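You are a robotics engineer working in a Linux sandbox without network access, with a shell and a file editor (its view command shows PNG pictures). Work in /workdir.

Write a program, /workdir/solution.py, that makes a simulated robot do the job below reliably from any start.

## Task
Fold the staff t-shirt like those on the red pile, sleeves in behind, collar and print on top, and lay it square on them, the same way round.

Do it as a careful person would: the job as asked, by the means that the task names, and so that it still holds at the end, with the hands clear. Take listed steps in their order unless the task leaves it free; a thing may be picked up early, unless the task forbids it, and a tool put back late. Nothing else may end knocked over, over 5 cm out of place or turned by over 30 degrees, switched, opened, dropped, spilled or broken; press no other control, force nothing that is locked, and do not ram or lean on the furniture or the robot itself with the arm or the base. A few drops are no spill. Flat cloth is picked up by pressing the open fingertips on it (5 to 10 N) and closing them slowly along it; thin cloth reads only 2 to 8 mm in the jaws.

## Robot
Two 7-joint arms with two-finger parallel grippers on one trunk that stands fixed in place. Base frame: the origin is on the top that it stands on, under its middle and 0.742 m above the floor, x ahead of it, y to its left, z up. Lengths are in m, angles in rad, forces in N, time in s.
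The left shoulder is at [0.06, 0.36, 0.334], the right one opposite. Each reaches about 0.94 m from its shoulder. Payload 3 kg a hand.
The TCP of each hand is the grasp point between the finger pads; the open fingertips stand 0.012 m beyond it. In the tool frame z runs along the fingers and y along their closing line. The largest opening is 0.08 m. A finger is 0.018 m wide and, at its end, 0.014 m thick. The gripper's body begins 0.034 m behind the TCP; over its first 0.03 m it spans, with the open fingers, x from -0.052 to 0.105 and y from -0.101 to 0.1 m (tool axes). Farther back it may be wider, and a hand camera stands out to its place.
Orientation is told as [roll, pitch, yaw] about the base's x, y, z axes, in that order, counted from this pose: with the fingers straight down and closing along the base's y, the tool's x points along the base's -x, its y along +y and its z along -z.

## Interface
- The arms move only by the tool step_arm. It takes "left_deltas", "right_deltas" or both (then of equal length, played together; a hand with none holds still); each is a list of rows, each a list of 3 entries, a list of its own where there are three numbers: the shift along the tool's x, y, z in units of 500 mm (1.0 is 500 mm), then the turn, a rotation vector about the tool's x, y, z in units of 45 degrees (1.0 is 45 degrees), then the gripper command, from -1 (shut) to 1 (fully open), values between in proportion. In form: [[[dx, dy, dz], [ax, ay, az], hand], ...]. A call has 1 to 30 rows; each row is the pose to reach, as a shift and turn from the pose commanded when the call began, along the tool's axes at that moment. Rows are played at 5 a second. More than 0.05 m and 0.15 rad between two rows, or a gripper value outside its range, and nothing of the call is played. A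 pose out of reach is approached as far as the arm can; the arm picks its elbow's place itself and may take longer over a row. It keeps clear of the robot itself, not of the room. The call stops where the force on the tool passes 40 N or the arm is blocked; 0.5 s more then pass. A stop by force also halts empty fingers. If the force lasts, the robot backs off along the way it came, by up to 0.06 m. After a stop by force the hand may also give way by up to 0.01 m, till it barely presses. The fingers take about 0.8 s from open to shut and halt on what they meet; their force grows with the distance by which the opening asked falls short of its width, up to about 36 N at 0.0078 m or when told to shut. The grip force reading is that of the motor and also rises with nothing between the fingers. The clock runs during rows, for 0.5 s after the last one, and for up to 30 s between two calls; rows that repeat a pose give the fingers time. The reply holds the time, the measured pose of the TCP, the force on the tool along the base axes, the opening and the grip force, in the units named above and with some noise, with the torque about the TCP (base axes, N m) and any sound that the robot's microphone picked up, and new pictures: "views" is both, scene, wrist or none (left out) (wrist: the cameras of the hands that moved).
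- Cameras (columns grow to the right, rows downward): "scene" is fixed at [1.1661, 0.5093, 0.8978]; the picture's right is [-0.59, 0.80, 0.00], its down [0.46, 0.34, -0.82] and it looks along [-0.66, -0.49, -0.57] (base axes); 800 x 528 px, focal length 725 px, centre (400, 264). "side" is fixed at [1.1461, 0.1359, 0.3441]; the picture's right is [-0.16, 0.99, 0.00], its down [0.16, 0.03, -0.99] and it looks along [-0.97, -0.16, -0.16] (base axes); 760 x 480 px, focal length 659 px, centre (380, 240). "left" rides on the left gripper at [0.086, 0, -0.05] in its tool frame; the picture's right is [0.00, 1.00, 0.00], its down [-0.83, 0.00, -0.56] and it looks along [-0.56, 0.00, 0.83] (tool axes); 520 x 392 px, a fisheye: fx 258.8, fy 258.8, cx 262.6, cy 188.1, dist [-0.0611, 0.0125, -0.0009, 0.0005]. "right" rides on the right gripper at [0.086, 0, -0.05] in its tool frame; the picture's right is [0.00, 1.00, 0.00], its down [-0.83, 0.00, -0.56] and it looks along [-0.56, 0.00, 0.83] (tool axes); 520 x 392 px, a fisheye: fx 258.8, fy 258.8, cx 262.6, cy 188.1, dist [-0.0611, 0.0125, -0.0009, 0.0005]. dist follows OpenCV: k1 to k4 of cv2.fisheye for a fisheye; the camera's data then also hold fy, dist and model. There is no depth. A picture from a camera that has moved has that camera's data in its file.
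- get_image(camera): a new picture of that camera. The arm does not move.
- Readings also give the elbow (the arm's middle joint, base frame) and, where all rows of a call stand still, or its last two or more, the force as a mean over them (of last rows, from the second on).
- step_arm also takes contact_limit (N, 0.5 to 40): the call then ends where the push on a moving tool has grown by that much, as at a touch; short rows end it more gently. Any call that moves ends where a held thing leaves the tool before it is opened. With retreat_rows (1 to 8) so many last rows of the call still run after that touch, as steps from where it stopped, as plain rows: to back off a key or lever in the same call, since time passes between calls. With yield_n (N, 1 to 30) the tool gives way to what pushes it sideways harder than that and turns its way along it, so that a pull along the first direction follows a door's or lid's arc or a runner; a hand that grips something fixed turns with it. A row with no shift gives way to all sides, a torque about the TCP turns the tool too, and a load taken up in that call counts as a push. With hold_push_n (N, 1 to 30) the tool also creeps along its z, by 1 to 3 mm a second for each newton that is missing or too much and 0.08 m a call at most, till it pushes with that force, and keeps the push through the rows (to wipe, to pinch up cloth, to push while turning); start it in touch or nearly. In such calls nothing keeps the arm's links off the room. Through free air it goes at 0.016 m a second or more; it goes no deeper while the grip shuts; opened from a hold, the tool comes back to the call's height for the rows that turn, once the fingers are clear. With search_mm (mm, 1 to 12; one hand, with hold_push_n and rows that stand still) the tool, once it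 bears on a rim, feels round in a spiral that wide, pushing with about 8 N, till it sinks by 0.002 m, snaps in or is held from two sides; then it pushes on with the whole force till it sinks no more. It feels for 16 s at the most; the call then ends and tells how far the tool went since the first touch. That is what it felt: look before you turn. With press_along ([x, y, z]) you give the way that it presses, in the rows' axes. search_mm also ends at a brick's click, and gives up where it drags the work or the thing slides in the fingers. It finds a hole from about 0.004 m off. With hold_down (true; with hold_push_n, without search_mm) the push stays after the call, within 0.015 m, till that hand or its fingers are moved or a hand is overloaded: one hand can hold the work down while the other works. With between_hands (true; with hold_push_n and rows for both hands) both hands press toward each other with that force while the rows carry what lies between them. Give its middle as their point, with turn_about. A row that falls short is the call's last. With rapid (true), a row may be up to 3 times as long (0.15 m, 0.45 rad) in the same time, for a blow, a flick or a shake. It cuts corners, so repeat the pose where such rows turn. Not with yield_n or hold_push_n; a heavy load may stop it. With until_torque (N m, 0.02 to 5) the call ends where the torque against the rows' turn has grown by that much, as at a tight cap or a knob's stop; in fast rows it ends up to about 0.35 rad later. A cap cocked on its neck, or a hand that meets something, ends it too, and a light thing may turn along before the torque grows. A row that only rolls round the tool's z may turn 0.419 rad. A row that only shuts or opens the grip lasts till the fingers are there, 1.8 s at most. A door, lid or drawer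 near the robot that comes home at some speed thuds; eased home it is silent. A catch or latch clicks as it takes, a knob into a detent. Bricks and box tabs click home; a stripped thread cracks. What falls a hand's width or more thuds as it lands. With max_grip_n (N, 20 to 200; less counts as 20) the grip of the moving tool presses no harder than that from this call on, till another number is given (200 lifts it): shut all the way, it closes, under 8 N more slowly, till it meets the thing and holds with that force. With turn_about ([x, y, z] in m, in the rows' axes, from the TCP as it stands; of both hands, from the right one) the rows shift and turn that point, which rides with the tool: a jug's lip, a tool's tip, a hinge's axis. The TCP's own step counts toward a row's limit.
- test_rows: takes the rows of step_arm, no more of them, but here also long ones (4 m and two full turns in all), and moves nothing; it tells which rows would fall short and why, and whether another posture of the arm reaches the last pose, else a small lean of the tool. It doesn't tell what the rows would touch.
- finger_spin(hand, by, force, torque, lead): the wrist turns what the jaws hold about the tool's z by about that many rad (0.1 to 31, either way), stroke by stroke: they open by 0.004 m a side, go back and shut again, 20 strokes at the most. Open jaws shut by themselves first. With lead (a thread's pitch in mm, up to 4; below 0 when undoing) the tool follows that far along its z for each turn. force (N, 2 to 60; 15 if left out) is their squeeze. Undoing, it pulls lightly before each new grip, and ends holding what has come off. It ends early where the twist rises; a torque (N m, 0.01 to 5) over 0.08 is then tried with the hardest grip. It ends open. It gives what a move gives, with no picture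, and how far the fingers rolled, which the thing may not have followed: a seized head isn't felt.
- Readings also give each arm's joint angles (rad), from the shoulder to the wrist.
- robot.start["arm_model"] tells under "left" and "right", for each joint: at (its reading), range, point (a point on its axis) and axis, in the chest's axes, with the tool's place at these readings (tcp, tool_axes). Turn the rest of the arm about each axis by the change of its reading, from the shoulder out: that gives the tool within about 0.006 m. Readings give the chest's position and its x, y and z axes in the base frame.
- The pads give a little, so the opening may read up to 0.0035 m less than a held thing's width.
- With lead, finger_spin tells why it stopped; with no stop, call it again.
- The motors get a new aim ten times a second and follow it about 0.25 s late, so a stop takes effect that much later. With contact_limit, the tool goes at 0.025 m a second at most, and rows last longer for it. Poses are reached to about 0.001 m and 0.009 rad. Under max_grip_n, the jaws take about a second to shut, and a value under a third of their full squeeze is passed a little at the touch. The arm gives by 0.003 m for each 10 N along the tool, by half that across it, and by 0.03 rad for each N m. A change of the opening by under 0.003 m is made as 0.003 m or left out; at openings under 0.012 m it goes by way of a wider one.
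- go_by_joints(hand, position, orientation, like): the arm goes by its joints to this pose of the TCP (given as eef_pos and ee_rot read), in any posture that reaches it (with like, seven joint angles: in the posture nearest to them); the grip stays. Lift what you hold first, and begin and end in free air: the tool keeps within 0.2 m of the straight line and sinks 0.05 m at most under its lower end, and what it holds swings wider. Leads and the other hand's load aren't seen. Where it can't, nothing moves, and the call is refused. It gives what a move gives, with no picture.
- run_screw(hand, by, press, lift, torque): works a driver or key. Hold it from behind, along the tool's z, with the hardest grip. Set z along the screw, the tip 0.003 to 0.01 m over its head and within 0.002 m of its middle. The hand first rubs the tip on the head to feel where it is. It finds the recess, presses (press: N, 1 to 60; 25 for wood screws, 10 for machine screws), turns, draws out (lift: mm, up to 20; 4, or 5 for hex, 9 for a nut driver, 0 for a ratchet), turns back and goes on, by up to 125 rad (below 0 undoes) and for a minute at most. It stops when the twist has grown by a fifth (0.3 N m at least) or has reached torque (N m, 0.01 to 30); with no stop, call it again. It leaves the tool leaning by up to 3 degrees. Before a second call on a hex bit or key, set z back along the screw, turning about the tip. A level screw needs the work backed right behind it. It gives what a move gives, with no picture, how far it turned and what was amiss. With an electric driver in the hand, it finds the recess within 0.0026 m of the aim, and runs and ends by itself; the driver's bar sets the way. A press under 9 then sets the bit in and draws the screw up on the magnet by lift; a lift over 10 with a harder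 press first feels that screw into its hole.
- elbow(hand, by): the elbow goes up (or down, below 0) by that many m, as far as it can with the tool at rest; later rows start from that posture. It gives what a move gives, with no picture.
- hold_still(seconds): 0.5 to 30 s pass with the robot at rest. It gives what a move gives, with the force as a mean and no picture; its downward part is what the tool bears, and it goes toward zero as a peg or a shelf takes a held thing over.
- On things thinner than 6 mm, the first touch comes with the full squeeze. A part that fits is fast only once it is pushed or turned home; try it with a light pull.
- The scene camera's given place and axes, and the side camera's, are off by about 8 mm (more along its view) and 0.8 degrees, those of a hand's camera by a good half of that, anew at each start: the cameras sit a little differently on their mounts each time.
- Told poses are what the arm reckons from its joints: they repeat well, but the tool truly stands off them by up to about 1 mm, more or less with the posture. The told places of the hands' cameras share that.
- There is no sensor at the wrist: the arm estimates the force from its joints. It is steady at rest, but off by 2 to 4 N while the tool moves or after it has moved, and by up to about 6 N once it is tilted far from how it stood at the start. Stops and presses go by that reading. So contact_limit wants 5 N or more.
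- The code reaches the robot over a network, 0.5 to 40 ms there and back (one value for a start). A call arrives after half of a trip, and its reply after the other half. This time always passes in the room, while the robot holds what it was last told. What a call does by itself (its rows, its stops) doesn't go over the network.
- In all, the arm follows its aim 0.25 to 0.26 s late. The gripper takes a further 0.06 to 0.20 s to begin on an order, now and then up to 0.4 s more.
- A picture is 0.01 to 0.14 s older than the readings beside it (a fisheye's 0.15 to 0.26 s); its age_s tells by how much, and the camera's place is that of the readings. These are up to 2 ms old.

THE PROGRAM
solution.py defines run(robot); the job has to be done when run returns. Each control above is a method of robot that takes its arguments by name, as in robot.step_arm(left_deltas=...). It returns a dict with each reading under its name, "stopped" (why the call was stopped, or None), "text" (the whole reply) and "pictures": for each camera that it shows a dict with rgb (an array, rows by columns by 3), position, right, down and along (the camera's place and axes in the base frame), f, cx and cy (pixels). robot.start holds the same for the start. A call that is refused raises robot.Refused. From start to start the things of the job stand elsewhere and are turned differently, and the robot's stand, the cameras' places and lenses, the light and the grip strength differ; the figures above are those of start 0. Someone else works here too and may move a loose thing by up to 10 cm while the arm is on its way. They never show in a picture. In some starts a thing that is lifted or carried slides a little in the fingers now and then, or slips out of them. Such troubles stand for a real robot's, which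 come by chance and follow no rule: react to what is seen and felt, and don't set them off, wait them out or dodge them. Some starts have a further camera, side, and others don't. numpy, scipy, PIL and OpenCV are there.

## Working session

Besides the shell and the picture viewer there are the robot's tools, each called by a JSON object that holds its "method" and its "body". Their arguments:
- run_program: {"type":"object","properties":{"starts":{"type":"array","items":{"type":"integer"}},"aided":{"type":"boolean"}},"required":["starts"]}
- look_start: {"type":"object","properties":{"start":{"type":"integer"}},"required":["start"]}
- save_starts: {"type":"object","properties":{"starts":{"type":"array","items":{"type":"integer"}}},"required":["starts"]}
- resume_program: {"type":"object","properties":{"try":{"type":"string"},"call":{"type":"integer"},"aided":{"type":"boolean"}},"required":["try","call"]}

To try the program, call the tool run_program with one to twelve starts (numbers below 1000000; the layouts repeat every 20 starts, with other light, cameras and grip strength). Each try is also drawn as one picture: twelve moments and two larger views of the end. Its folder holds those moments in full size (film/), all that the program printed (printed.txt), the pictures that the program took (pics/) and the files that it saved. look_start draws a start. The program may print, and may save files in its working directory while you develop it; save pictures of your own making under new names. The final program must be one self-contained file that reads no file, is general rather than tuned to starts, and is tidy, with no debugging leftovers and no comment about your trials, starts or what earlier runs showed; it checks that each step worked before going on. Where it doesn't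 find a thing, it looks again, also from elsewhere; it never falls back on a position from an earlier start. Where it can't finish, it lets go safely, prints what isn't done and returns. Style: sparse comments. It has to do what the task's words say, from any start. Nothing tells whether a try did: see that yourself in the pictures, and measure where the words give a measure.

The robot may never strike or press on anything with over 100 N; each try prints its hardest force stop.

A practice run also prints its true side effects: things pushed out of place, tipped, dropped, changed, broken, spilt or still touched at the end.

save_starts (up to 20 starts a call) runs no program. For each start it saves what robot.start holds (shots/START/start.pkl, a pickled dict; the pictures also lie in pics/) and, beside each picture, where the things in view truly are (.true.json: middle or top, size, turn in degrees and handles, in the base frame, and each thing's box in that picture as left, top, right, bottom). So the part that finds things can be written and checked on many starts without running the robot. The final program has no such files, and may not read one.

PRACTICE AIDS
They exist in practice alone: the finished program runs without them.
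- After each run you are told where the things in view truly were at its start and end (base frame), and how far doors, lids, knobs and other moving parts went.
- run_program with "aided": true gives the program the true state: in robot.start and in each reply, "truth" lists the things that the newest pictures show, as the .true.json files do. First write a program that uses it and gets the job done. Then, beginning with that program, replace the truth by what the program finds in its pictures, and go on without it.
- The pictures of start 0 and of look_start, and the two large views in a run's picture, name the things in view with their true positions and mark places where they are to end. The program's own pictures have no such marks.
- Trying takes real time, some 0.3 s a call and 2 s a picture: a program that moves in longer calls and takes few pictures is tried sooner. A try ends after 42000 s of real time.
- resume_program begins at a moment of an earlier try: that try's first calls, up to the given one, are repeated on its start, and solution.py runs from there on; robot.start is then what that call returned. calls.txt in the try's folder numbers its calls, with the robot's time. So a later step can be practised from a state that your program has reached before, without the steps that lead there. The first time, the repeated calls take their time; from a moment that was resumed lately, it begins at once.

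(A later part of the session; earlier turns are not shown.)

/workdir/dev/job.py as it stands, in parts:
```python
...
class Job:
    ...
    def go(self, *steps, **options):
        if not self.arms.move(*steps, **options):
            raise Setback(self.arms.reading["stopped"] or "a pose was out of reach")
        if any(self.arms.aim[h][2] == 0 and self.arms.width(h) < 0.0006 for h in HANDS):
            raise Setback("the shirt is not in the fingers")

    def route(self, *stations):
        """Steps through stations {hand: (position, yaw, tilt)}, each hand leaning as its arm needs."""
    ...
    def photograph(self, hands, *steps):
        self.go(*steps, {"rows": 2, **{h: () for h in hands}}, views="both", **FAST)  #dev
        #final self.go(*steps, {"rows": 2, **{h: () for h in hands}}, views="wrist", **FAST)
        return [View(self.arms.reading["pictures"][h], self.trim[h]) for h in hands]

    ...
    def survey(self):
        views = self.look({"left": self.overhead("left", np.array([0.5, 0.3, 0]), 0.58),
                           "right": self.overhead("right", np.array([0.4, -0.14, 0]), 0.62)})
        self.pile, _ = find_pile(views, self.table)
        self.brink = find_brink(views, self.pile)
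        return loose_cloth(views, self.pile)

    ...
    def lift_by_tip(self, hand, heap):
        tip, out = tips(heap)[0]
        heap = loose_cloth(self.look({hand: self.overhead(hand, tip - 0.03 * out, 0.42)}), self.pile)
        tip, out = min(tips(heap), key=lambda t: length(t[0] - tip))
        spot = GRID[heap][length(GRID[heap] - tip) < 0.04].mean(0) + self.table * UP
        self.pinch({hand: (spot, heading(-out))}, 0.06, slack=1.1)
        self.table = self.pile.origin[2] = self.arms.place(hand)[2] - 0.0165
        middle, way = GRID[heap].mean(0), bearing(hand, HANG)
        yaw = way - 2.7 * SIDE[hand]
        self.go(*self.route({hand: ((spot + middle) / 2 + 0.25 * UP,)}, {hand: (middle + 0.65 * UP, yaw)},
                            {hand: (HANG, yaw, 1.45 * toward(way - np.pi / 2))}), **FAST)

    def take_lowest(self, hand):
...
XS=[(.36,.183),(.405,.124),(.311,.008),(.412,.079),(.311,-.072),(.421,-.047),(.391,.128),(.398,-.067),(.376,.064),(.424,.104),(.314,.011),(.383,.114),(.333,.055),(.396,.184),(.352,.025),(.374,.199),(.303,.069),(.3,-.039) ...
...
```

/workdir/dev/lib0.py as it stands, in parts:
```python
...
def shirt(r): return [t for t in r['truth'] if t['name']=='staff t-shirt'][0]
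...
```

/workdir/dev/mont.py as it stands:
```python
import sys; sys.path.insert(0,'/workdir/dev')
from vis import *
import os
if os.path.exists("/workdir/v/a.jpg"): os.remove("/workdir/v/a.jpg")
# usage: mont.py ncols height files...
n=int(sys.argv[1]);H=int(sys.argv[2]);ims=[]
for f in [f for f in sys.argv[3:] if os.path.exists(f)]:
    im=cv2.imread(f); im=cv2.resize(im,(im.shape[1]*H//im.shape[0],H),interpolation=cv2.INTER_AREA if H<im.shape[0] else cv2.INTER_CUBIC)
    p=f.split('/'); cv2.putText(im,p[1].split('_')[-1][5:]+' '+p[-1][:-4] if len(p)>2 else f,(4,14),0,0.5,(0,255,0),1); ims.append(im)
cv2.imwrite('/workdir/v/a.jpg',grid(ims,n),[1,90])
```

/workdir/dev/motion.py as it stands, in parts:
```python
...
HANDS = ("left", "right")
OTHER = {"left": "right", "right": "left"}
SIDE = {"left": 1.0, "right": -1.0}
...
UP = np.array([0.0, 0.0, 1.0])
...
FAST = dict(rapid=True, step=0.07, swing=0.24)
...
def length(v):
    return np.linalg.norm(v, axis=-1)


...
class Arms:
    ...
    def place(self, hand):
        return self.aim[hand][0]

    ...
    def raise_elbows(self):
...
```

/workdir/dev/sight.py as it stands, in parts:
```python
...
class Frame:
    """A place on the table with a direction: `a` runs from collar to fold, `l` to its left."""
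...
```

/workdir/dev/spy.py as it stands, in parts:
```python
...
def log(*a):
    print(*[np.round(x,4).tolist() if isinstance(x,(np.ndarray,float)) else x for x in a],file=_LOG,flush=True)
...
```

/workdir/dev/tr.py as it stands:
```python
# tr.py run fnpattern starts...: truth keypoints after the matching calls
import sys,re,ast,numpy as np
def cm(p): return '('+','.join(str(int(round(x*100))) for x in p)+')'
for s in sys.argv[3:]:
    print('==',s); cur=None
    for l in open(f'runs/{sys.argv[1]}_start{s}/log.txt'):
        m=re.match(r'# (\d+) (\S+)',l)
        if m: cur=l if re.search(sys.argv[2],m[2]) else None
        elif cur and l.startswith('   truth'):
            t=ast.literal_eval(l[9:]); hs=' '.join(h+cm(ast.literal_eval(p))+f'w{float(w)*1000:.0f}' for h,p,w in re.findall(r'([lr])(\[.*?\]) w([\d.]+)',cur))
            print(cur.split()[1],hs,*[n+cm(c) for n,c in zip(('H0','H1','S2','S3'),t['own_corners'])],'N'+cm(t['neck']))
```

View /workdir/v/a.jpg

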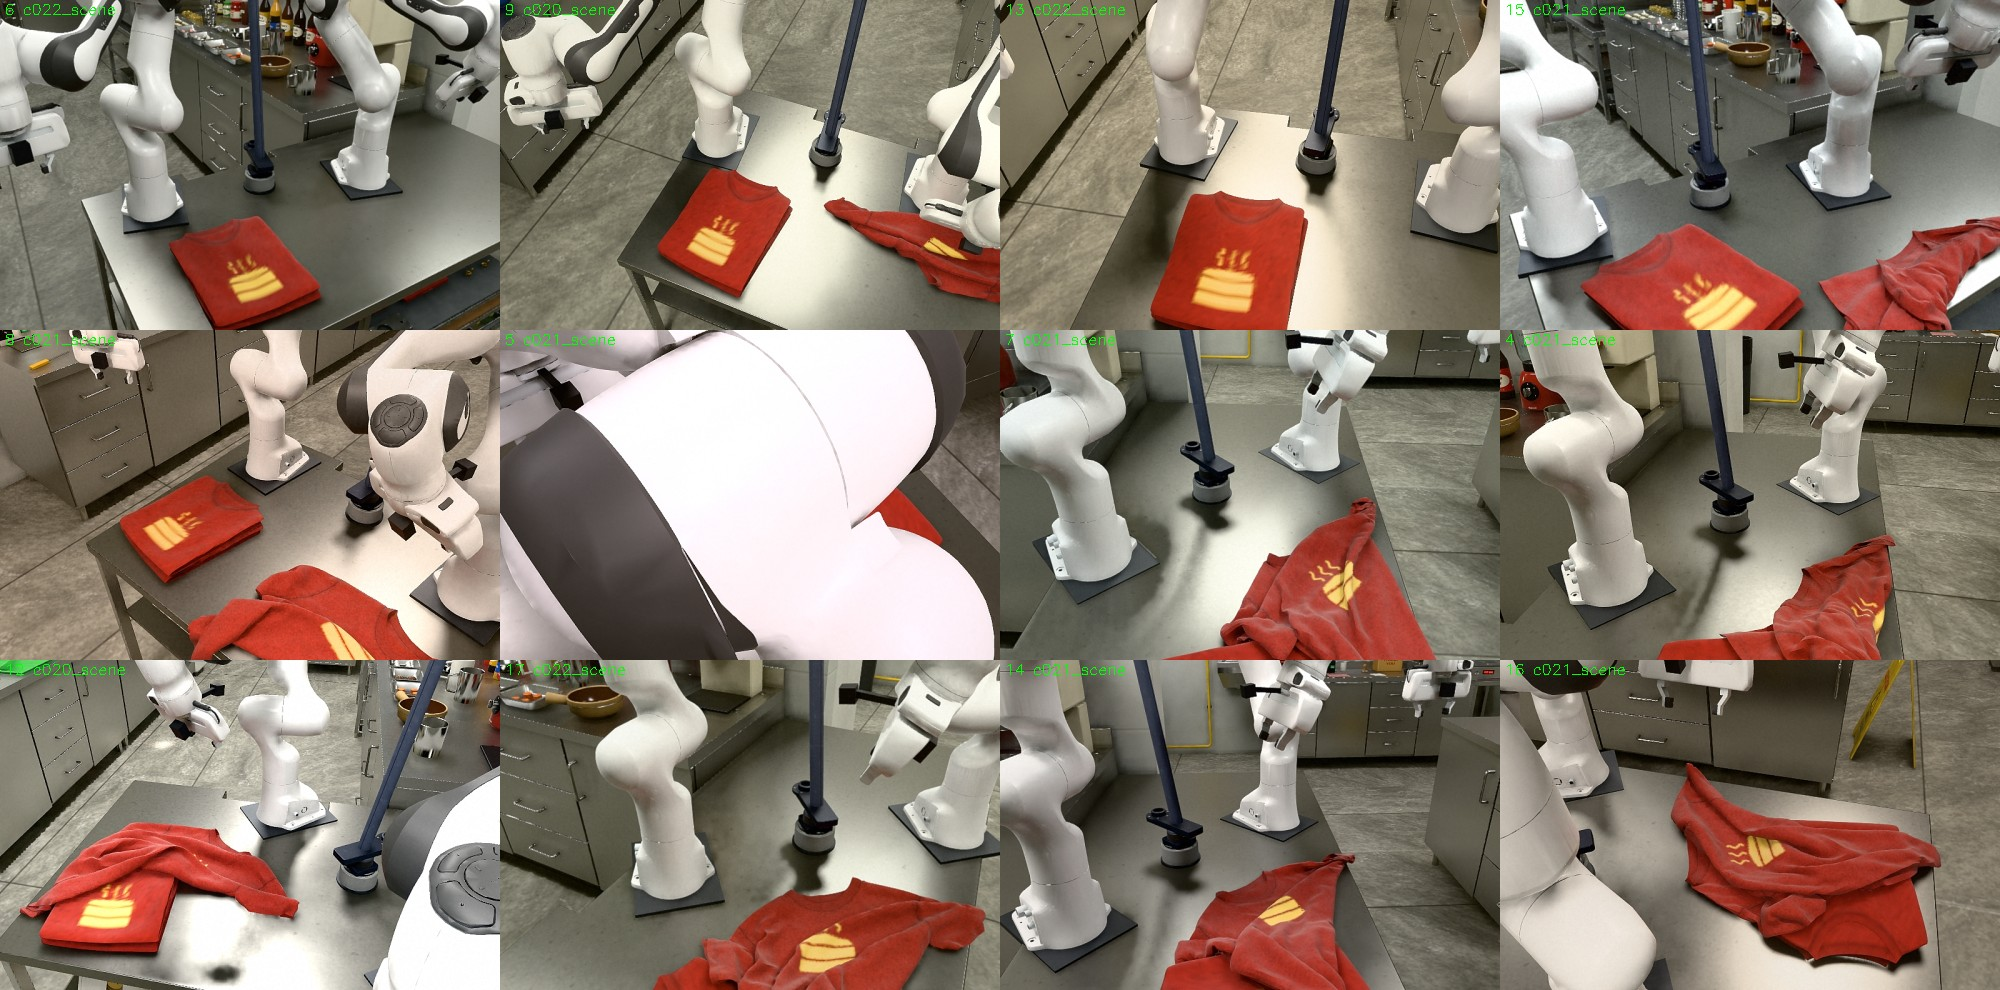

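View /workdir/v/b.jpg

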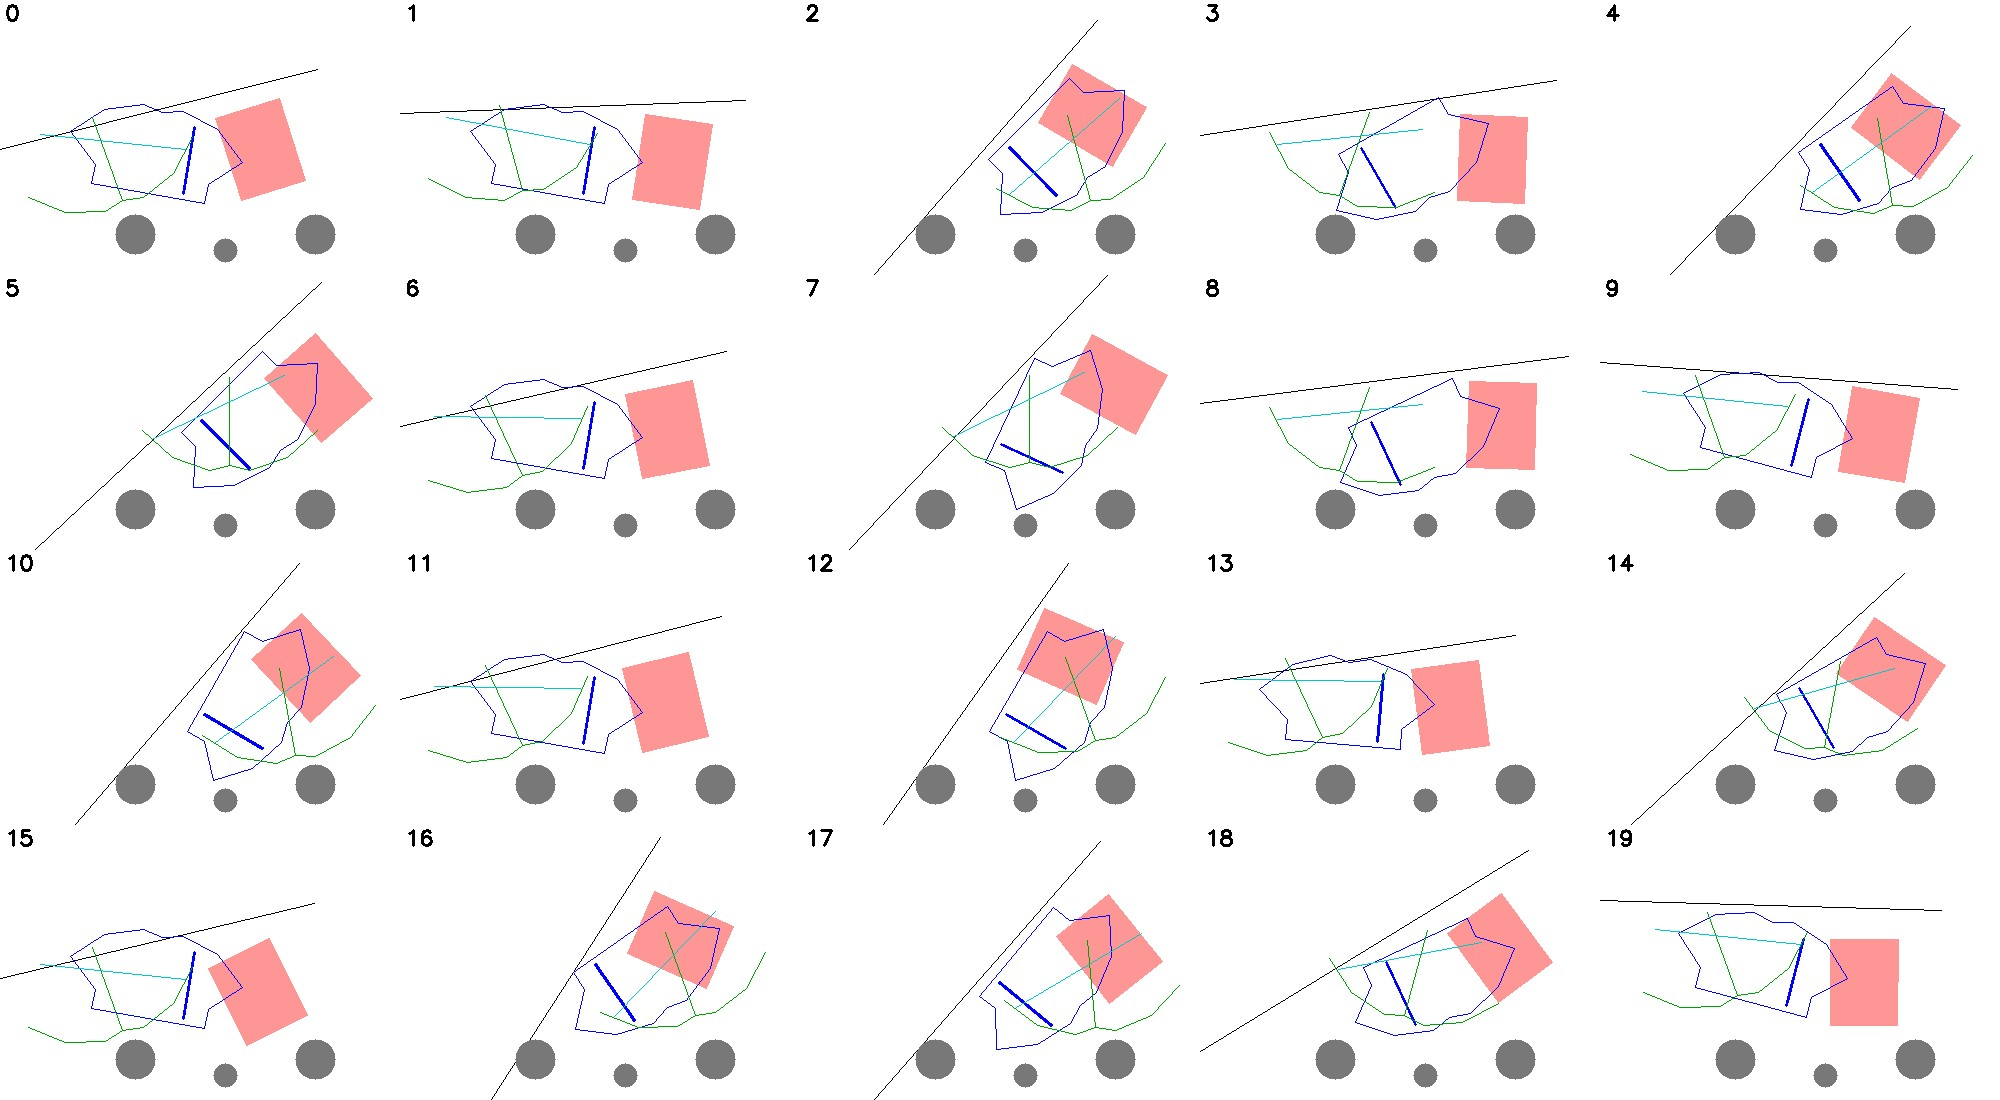

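```bash
cd /workdir && grep truth runs/012_start12/log.txt | tail -1; grep truth runs/012_start17/log.txt | tail -1; python3 dev/tr.py 012 '^spread' 9 12 17 8 16 7; cat shots/12/pics/000_scene.true.json | tr -d ' \n' | cut -c1-1500
```

```text
   truth {'name': 'staff t-shirt', 'centre': [0.58, -0.169, 0.047], 'corners': [[0.396, -0.265, 0.041], [0.635, -0.392, 0.043], [0.767, -0.094, 0.047], [0.539, 0.027, 0.057]], 'top_z': 0.082, 'own_corners': [[0.536, -0.269, 0.035], [0.473, -0.211, 0.05], [0.491, -0.164, 0.043], [0.509, -0.192, 0.039]], 'lies_open': 0.29, 'neck': [0.517, -0.337, 0.035]}
   truth {'name': 'staff t-shirt', 'centre': [0.525, -0.325, 0.046], 'corners': [[0.484, -0.527, 0.047], [0.72, -0.321, 0.067], [0.535, -0.147, 0.051], [0.301, -0.34, 0.05]], 'top_z': 0.089, 'own_corners': [[0.444, -0.351, 0.033], [0.393, -0.384, 0.033], [0.476, -0.399, 0.04], [0.487, -0.281, 0.04]], 'lies_open': 0.27, 'neck': [0.404, -0.445, 0.036]}
== 9
15 l(48,62,70)w3 r(46,7,29)w5 H0(47,66,70) H1(50,60,30) S2(46,6,29) S3(51,67,23) N(46,35,13)
16 r(46,6,29)w5 H0(47,66,70) H1(48,60,30) S2(46,6,29) S3(48,63,21) N(45,34,13)
17 l(23,62,43)w3 r(21,7,3)w5 H0(22,67,44) H1(23,60,4) S2(20,6,3) S3(29,63,0) N(29,32,0)
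18 l(12,66,10)w3 r(21,7,4)w5 H0(10,71,10) H1(25,60,0) S2(20,6,3) S3(29,63,0) N(29,32,0)
19 l(12,66,10)w80 r(21,7,3)w79 H0(19,69,6) H1(25,60,0) S2(18,5,1) S3(29,63,0) N(29,32,0)
== 12
15 l(3,-13,29)w4 r(40,-54,69)w3 H0(42,-57,69) H1(39,-44,50) S2(2,-12,29) S3(42,-55,15) N(21,-33,8)
16 l(3,-13,29)w4 H0(42,-57,69) H1(39,-45,49) S2(2,-12,29) S3(43,-53,15) N(21,-32,8)
17 l(21,4,3)w4 r(58,-37,43)w3 H0(60,-39,43) H1(59,-36,4) S2(20,5,2) S3(51,-45,0) N(26,-26,0)
18 l(21,4,3)w4 r(80,-22,10)w3 H0(82,-25,10) H1(59,-35,4) S2(20,5,2) S3(51,-45,0) N(26,-26,0)
19 l(21,4,3)w80 r(80,-22,10)w80 H0(83,-22,0) H1(59,-35,4) S2(21,5,2) S3(51,-45,0) N(26,-26,0)
== 17
16 l(8,14,29)w4 r(23,-34,69)w2 H0(22,-38,65) H1(24,-35,27) S2(7,16,30) S3(18,-36,10) N(15,-7,5)
17 l(8,14,29)w4 H0(22,-38,65) H1(26,-35,27) S2(7,16,30) S3(18,-32,10) N(16,-6,5)
18 l(8,14,29)w4 H0(22,-38,65) H1(26,-35,27) S2(7,16,30) S3(18,-32,10) N(16,-6,5)
19 l(31,22,3)w4 r(48,-30,43)w2 H0(47,-33,39) H1(45,-29,3) S2(31,25,3) S3(28,-32,-1) N(19,-5,-1)
20 l(32,22,3)w4 r(76,-26,10)w2 H0(74,-29,6) H1(45,-29,3) S2(31,24,3) S3(28,-32,-1) N(19,-5,-1)
21 l(32,22,3)w80 r(76,-26,10)w80 H0(73,-28,0) H1(45,-29,3) S2(33,25,0) S3(28,-32,-1) N(19,-5,-1)
== 8
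15 l(17,59,29)w4 r(15,4,69)w3 H0(14,1,66) H1(16,6,22) S2(18,60,29) S3(16,2,21) N(16,33,13)
16 l(17,59,29)w4 H0(14,1,66) H1(16,6,22) S2(18,60,29) S3(16,4,20) N(16,33,13)
17 l(17,59,29)w4 H0(14,1,66) H1(16,6,22) S2(18,60,29) S3(16,4,20) N(16,33,13)
18 l(42,59,3)w4 r(40,4,43)w3 H0(40,1,40) H1(36,5,-1) S2(42,60,3) S3(35,2,-1) N(26,33,-1)
19 l(42,59,3)w4 r(59,-1,10)w3 H0(59,-4,7) H1(36,6,-1) S2(42,60,3) S3(35,2,-1) N(26,33,-1)
20 l(42,59,3)w79 r(59,-1,10)w80 H0(62,-1,-10) H1(36,6,-1) S2(42,60,2) S3(35,2,-1) N(26,33,-1)
== 16
15 l(10,17,30)w6 r(25,-32,70)w3 H0(27,-35,70) H1(29,-34,28) S2(10,19,30) S3(25,-34,16) N(17,-7,8)
16 l(10,17,30)w6 H0(27,-35,70) H1(30,-34,28) S2(10,19,30) S3(27,-35,16) N(18,-6,8)
17 l(10,17,30)w6 H0(27,-35,70) H1(30,-33,28) S2(10,19,30) S3(28,-35,16) N(18,-6,8)
18 l(33,26,4)w6 r(50,-27,44)w3 H0(52,-30,44) H1(50,-27,4) S2(33,27,3) S3(41,-30,4) N(26,-2,0)
19 l(33,26,4)w6 r(78,-23,10)w3 H0(79,-26,11) H1(50,-27,4) S2(33,27,3) S3(41,-30,4) N(26,-2,0)
20 l(33,26,3)w80 r(78,-23,10)w80 H0(81,-23,-3) H1(50,-27,4) S2(34,27,3) S3(41,-30,4) N(26,-2,0)
== 7
15 l(11,17,30)w4 r(32,-34,70)w3 H0(33,-38,69) H1(28,-33,28) S2(10,19,30) S3(31,-37,20) N(19,-7,13)
16 l(11,17,30)w4 H0(33,-38,69) H1(31,-32,28) S2(10,19,31) S3(32,-33,19) N(21,-6,13)
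17 l(11,17,30)w4 H0(33,-38,69) H1(31,-32,28) S2(10,19,31) S3(31,-34,19) N(20,-6,13)
18 l(34,27,4)w4 r(55,-24,44)w3 H0(56,-28,43) H1(49,-23,4) S2(33,30,4) S3(46,-27,0) N(34,1,0)
19 l(34,27,4)w4 r(78,-18,11)w3 H0(80,-22,10) H1(49,-22,3) S2(33,30,4) S3(46,-27,0) N(34,1,0)
20 l(34,27,4)w80 r(78,-18,11)w80 H0(78,-22,0) H1(49,-22,3) S2(31,29,2) S3(46,-27,0) N(34,1,0)
{"time_s":0.0,"things":[{"name":"stafft-shirt","centre":[0.333,0.055,0.038],"corners":[[0.196,-0.027,0.001],[0.381,-0.066,0.004],[0.428,0.081,0.055],[0.299,0.166,-0.003]],"top_z":0.138,"own_corners":[[0.25,0.102,-0.001],[0.353,0.065,-0.004],[0.195,-0.002,0.006],[0.31,0.144,-0.005]],"lies_open":0.12,"neck":[0.405,-0.034,-0.001],"box":[326,346,470,489]},{"name":"foldedstafft-shirt","centre":[0.595,-0.189,0.024],"size":[0.286,0.372,0.02],"yaw":155.0,"tilt":0,"foot_top_z":[0.014,0.033],"box":[63,296,290,454]},{"name":"foldedstafft-shirt","centre":[0.592,-0.182,0.004],"size":[0.286,0.372,0.02],"yaw":152.0,"tilt":0,"foot_top_z":[-0.006,0.014],"box":[66,317,297,468]}]}
```

```bash
cd /workdir && python3 dev/mont.py 4 390 runs/012_start7/c021_right.png runs/012_start16/c021_right.png runs/012_start9/c020_left.png runs/012_start4/c021_right.png runs/012_start15/c021_left.png runs/012_start14/c021_right.png runs/012_start5/c021_right.png runs/012_start17/c022_right.png runs/012_start7/c021_left.png runs/012_start16/c021_left.png runs/012_start14/c021_left.png runs/012_start12/c020_right.png
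```

```text
(no output)
```

View /workdir/v/a.jpg

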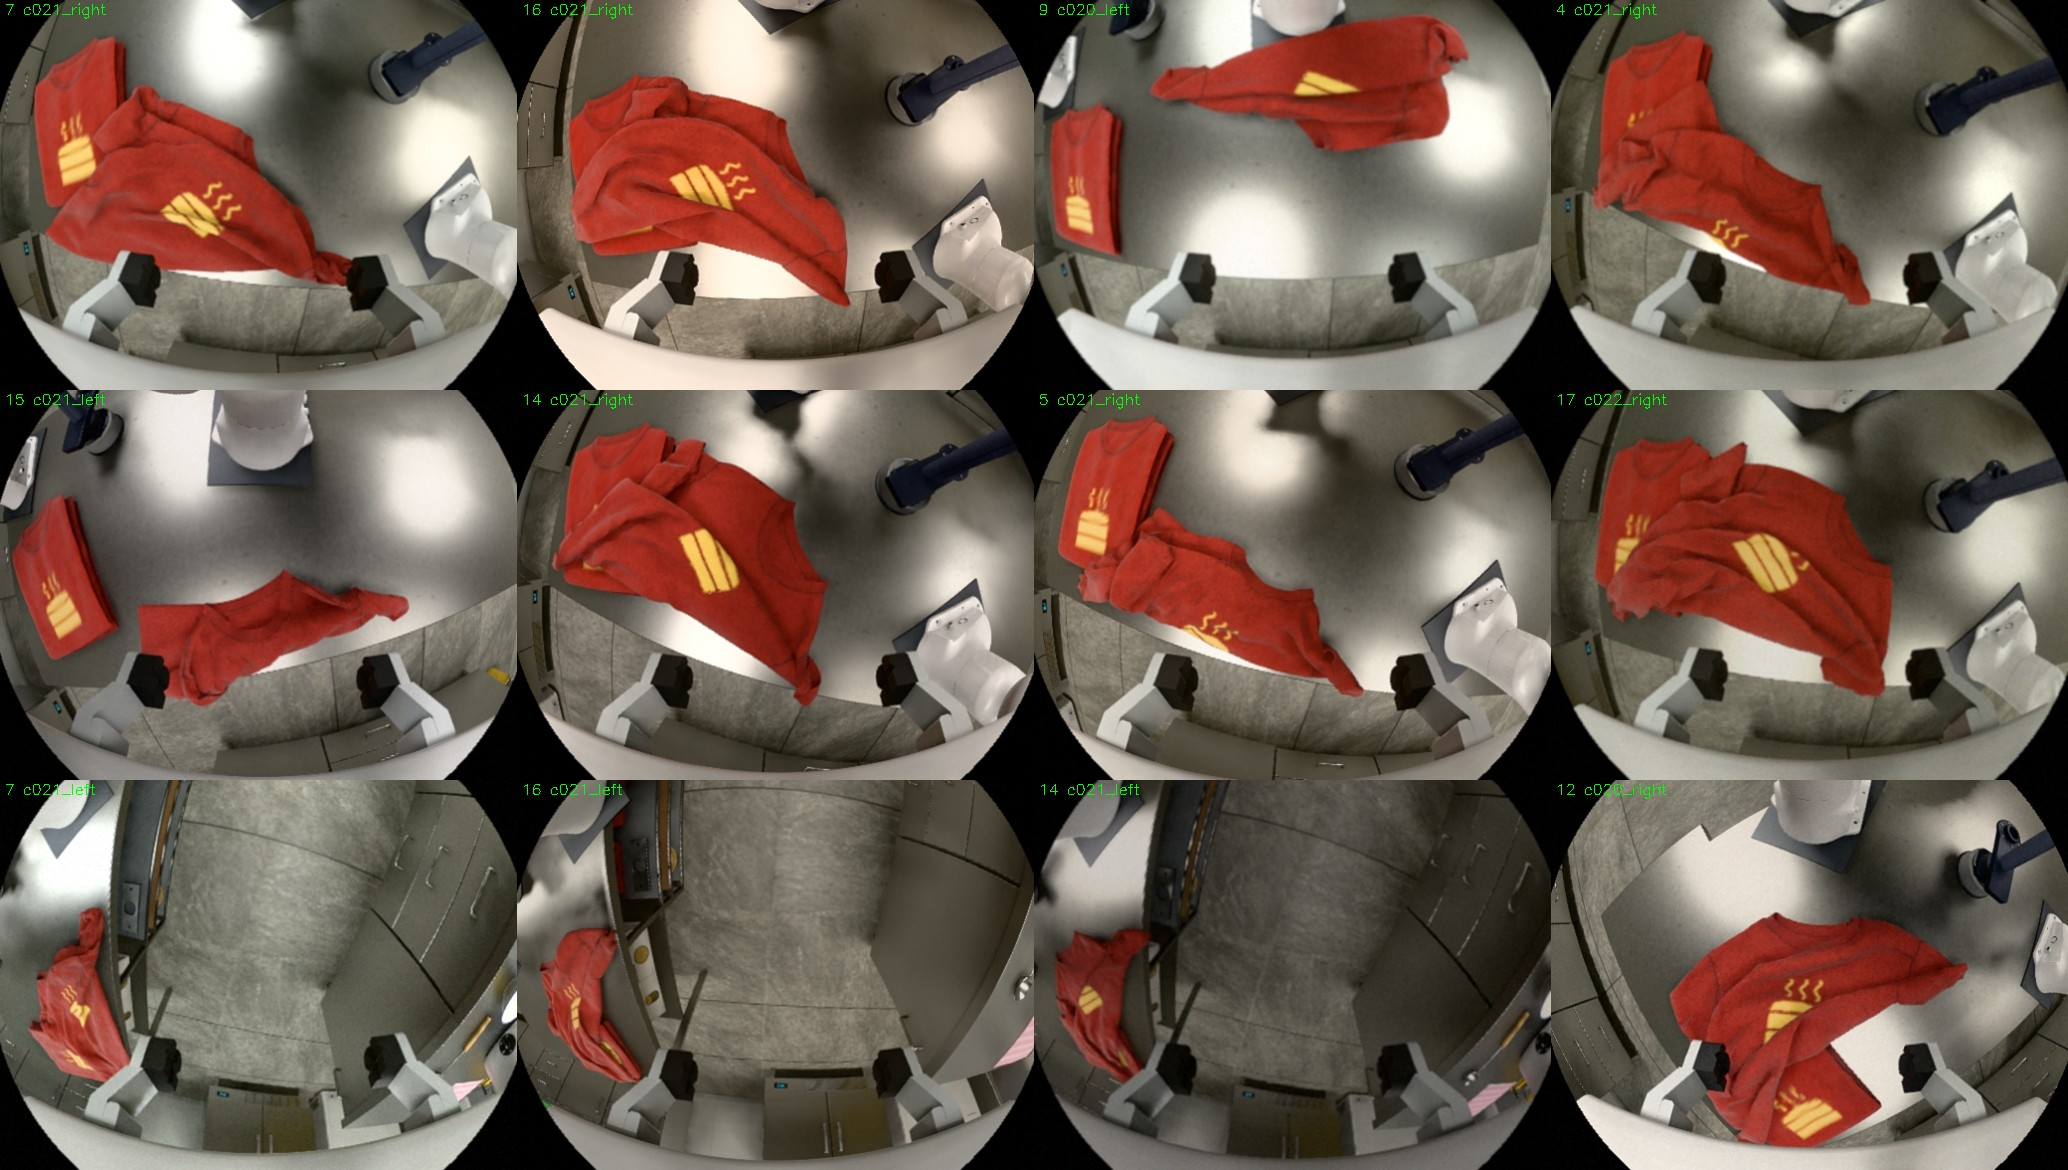

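```bash
cd /workdir && ls runs | cut -c1-3 | uniq -c | tr '\n' ' '; grep -n 'taut\|stretch\|contact_limit' dev/e[3-6].py | cut -c1-220; sed -n '/def spread/,/def take_sh/p' dev/e6.py | head -50
```

```text
      2 002      10 003       1 004       6 005       6 006      12 007      12 008       8 009      12 010       3 011      12 012 dev/e6.py:75:                self.arms.move({h: (spots[h] - 0.012 * UP,)}, step=0.004, contact_limit=5)
    def spread(self, holder, facing):
        taker, side = OTHER[holder], facing * SIDE[holder]
        site, _ = spreading_site(self.pile, self.brink, holder, facing)
        span = length(self.arms.place(holder) - self.arms.place(taker)) - 0.03
        log('spread',site.origin,np.degrees(site.angle),span)
        base = wrap(site.angle, np.pi)

        def hold(along, up, slope=0.66, across=0.32):
            p = site(along, side * across, up)
            return {holder: (p, base - SIDE[holder] * 1.4), taker: (p + span * (np.sin(slope) * UP - side * np.cos(slope) * site.l), base - SIDE[taker] * 1.4)}

        self.go(*self.route(hold(0.1, 0.56, 0.1, 0.36), hold(0.0, 0.27)), {"rows": 3}, views='both', **FAST)
        self.arms.robot.get_image(camera='side') if 'side' in self.arms.robot.start['pictures'] else 0
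        self.go(*self.route(hold(-0.04, 0.22), hold(0.10, 0.10), hold(0.17, 0.035)), step=0.035)
        last = site(0.32, -0.2 * side, 0.33)
        self.go({holder: (None, None, 0.08)})
        self.go(*self.route({holder: (self.arms.place(holder) + 0.2 * UP, self.yaw[holder]), taker: (last, self.yaw[taker])},
                            {taker: (site(0.34, -0.15 * side, 0.13), self.yaw[taker])}), step=0.048)
        self.go({taker: (None, None, 0.08)})
        return site

    def view_site(self, site, facing, along):
        yaw = wrap(site.angle, np.pi)
        rise = {h: (self.arms.place(h) * LEVEL + 0.25 * UP, self.yaw[h]) for h in HANDS}
        return self.look(*self.route(rise), {h: (*self.overhead(h, site(along, 0.18 * facing * SIDE[h]), 0.48, yaw), 0.08) for h in HANDS})

    def take_shoulders(self, site, facing):
```

```bash
cd /workdir && cat > dev/diag.py <<'EOF'
# diag.py run pattern: geometry of the diagonal hang
import sys,re,ast,glob,numpy as np
for d in sorted(glob.glob(f'runs/{sys.argv[1]}_start*')):
    cur=None
    for l in open(d+'/log.txt'):
        if l.startswith('# '): cur=l
        elif cur and l.startswith('   truth'):
            try: t=ast.literal_eval(l[9:])
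            except Exception: continue
            H0,H1,S2,S3=map(np.array,t['own_corners']);N=np.array(t['neck'])
            if min(S2[2],H0[2])>.15 and np.linalg.norm((S2-H0)[:2])>.25 and re.search(sys.argv[2],cur):
                u=(H0-S2)*[1,1,0];u/=np.linalg.norm(u);n=np.cross([0,0,1],u)
                f=lambda p:'(%d,%d,%d)'%tuple(np.round(100*np.array([(p-S2)@u,(p-S2)@n,p[2]-S2[2]])))
                print(d[14:],cur.split()[1],'chord %.3f'%np.linalg.norm(S2-H0),'SN %.3f HN %.3f'%(np.linalg.norm(S2-N),np.linalg.norm(H0-N)),'H0',f(H0),'N',f(N),'S3',f(S3),'H1',f(H1))
EOF
python3 dev/diag.py 010 . ; python3 dev/diag.py 012 'spread t.*scene' | awk '!s[$1]++'
```

```text
12 13 chord 0.736 SN 0.245 HN 0.605 H0 (59,0,44) N (24,-2,-5) S3 (50,0,10) H1 (47,2,4)
12 14 chord 0.736 SN 0.245 HN 0.605 H0 (59,0,44) N (24,-3,-5) S3 (50,0,10) H1 (47,2,4)
12 22 chord 0.513 SN 0.264 HN 0.302 H0 (32,0,-40) N (18,-11,-16) S3 (42,-7,-7) H1 (17,-6,-52)
12 23 chord 0.498 SN 0.259 HN 0.292 H0 (31,0,-39) N (17,-11,-16) S3 (42,-7,-6) H1 (18,-4,-52)
12 24 chord 0.497 SN 0.259 HN 0.291 H0 (31,0,-39) N (17,-11,-16) S3 (42,-7,-6) H1 (18,-6,-52)
14 13 chord 0.746 SN 0.257 HN 0.696 H0 (59,0,45) N (22,1,-13) S3 (53,0,-6) H1 (47,4,5)
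14 14 chord 0.746 SN 0.257 HN 0.696 H0 (59,0,45) N (22,1,-13) S3 (54,1,-6) H1 (47,4,5)
17 13 chord 0.695 SN 0.339 HN 0.679 H0 (56,0,41) N (27,2,-20) S3 (57,-4,-12) H1 (55,0,-3)
17 14 chord 0.695 SN 0.339 HN 0.678 H0 (56,0,41) N (27,2,-20) S3 (57,-3,-12) H1 (55,0,-3)
19 13 chord 0.694 SN 0.259 HN 0.657 H0 (56,0,41) N (21,0,-15) S3 (51,0,-6) H1 (47,-2,2)
19 14 chord 0.694 SN 0.260 HN 0.657 H0 (56,0,41) N (21,0,-15) S3 (52,-1,-6) H1 (47,-2,2)
5 13 chord 0.729 SN 0.283 HN 0.661 H0 (59,0,43) N (25,3,-14) S3 (56,1,-6) H1 (50,-2,2)
5 14 chord 0.729 SN 0.283 HN 0.661 H0 (59,0,43) N (25,3,-14) S3 (55,1,-6) H1 (50,-2,2)
7 13 chord 0.690 SN 0.337 HN 0.683 H0 (55,0,41) N (27,-1,-21) S3 (54,-7,-12) H1 (55,-1,-3)
7 14 chord 0.690 SN 0.337 HN 0.683 H0 (55,0,41) N (27,-1,-21) S3 (54,-6,-12) H1 (55,0,-3)
9 13 chord 0.706 SN 0.277 HN 0.663 H0 (57,0,41) N (23,1,-16) S3 (53,1,-7) H1 (48,0,1)
9 14 chord 0.706 SN 0.277 HN 0.663 H0 (57,0,41) N (23,1,-16) S3 (54,1,-7) H1 (48,1,1)
12 16 chord 0.723 SN 0.350 HN 0.687 H0 (60,0,40) N (28,1,-21) S3 (58,4,-14) H1 (49,7,20)
13 18 chord 0.727 SN 0.336 HN 0.664 H0 (60,0,41) N (29,1,-18) S3 (59,-4,-9) H1 (55,0,-1)
14 17 chord 0.705 SN 0.313 HN 0.657 H0 (58,0,40) N (26,-3,-17) S3 (55,-3,-11) H1 (53,0,-1)
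15 17 chord 0.682 SN 0.318 HN 0.454 H0 (56,0,39) N (32,1,1) S3 (47,4,26) H1 (53,-2,2)
16 17 chord 0.690 SN 0.341 HN 0.687 H0 (56,0,40) N (26,1,-22) S3 (56,1,-13) H1 (56,4,-2)
17 18 chord 0.663 SN 0.346 HN 0.680 H0 (56,0,35) N (24,3,-25) S3 (50,-2,-20) H1 (54,4,-3)
4 17 chord 0.662 SN 0.320 HN 0.515 H0 (54,0,38) N (31,-5,-7) S3 (45,-7,22) H1 (54,-2,-4)
5 17 chord 0.668 SN 0.303 HN 0.519 H0 (55,0,37) N (29,0,-8) S3 (42,-2,10) H1 (54,2,-1)
6 18 chord 0.687 SN 0.338 HN 0.662 H0 (56,0,40) N (27,-3,-20) S3 (56,-6,-10) H1 (55,-3,-1)
7 17 chord 0.728 SN 0.326 HN 0.661 H0 (62,0,39) N (27,0,-18) S3 (57,0,-12) H1 (55,0,-2)
8 17 chord 0.700 SN 0.313 HN 0.618 H0 (59,0,37) N (27,0,-16) S3 (56,2,-8) H1 (54,2,-6)
9 16 chord 0.734 SN 0.331 HN 0.657 H0 (61,0,41) N (29,1,-16) S3 (57,-1,-7) H1 (54,-1,1)
```

```bash
cd /workdir && sed -i 's/        yaw = way - 2.7 \* SIDE\[hand\]/        yaw = {"left": 0.55, "right": 3.54}[hand]/' dev/job.py && cat > dev/e8.py <<'EOF'

CONF=[(0,42),(0,30),(.65,38),(.57,45),(.66,54),(.62,24)]
def run(robot):
    n=int(np.argmin(length(np.array(XS)-robot.shirt['centre'][:2])))
    order=[12,16,17,7,14,4,9,13,6,8,15,19]; k=order.index(n) if n in order else 0
    facing=1 if k<6 else -1
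    job = Job(robot); heap = job.survey()
    holder = "left" if facing > 0 else "right"; taker=OTHER[holder]
    job.lift_by_tip(holder, heap); job.take_lowest(taker)
    L=length(job.arms.place(holder)-job.arms.place(taker)); log('L',L)
    run=Frame([.26,-.05,job.table],.26) if facing>0 else Frame([.42,.33,job.table],np.pi)
    yaw={h:run.angle-facing*SIDE[h]*np.pi/2 for h in HANDS}
    def hold(along,up,span,th,psi=0):
        p=run(along,.25,up); return {holder:(p,yaw[holder]),taker:(p+span*(np.sin(th)*(np.cos(psi)*UP+np.sin(psi)*run.a)-np.cos(th)*run.l),yaw[taker])}
    job.go(*job.route(hold(0.03,.58,.66,.1)),**FAST)
    back=-.12 if facing>0 else -.2
    for i in range(6):
        span,th=CONF[(i+k)%6]; quick=(i+k+k//2+ (k%2))%2; span=span or L-.005; th=np.radians(th); log('conf',(i+k)%6,span,quick)
        job.go(*job.route(*([hold(0.1,.3,min(span,.66),th)] if i else []),hold(back+.02,.36,span,th)),{'rows':3},views='scene',**FAST)
        if i==0: job.arms.raise_elbows()
        t=robot.shirt; low=min(t['neck'][2]-.02,t['own_corners'][3][2]-.04); z=float(np.clip(.36-low+.015,.12,.36)); log('z',z)
        job.go(*job.route(hold(back,z,span,th)),*[{**s,'step':.09 if quick else .04} for s in job.route(hold(.17,.045,span,th))],**FAST)
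        st=hold(.17,.045,min(span,.68),min(th,.65),.3); st[taker]=(st[taker][0],run.angle+.6,.45*run.l+.3*run.a)
        job.photograph([taker],*job.route(st))
EOF
cat dev/motion.py dev/sight.py dev/plan.py dev/job.py dev/e8.py dev/spy.py > solution.py && python3 dev/fake.py 12 17 9 13; tail -5 /tmp/fk/log.txt | cut -c1-200
```

```text
12 73 30 5.8
17 75 30 5.9
9 77 30 5.9
13 77 30 6.5
z 0.36
# 29  t 74.9 l[0.25, 0.631, 0.53] w0.005 r[0.25, 0.08, 0.034] w0.005   
   state ([-0.43, -0.74, -0.33, 2.18, -0.22, 1.67, -2.27], [0.0, 0.0, 0.0]) ([1.12, 0.43, 0.04, 2.43, -0.06, 0.28, -0.37], [0.0, 0.0, 0.0]) real 0.1
# 30 photograph t 77.0 l[0.128, 0.621, 0.428] w0.005 r[0.25, 0.08, 0.034] w0.005 ['left', 'right']  
   state ([-0.25, -1.43, -0.84, 2.51, -0.35, 1.68, -3.16], [0.0, 0.0, 0.0]) ([1.11, 0.43, 0.04, 2.43, -0.06, 0.28, -0.36], [0.0, 0.0, 0.0]) real 0.1
```

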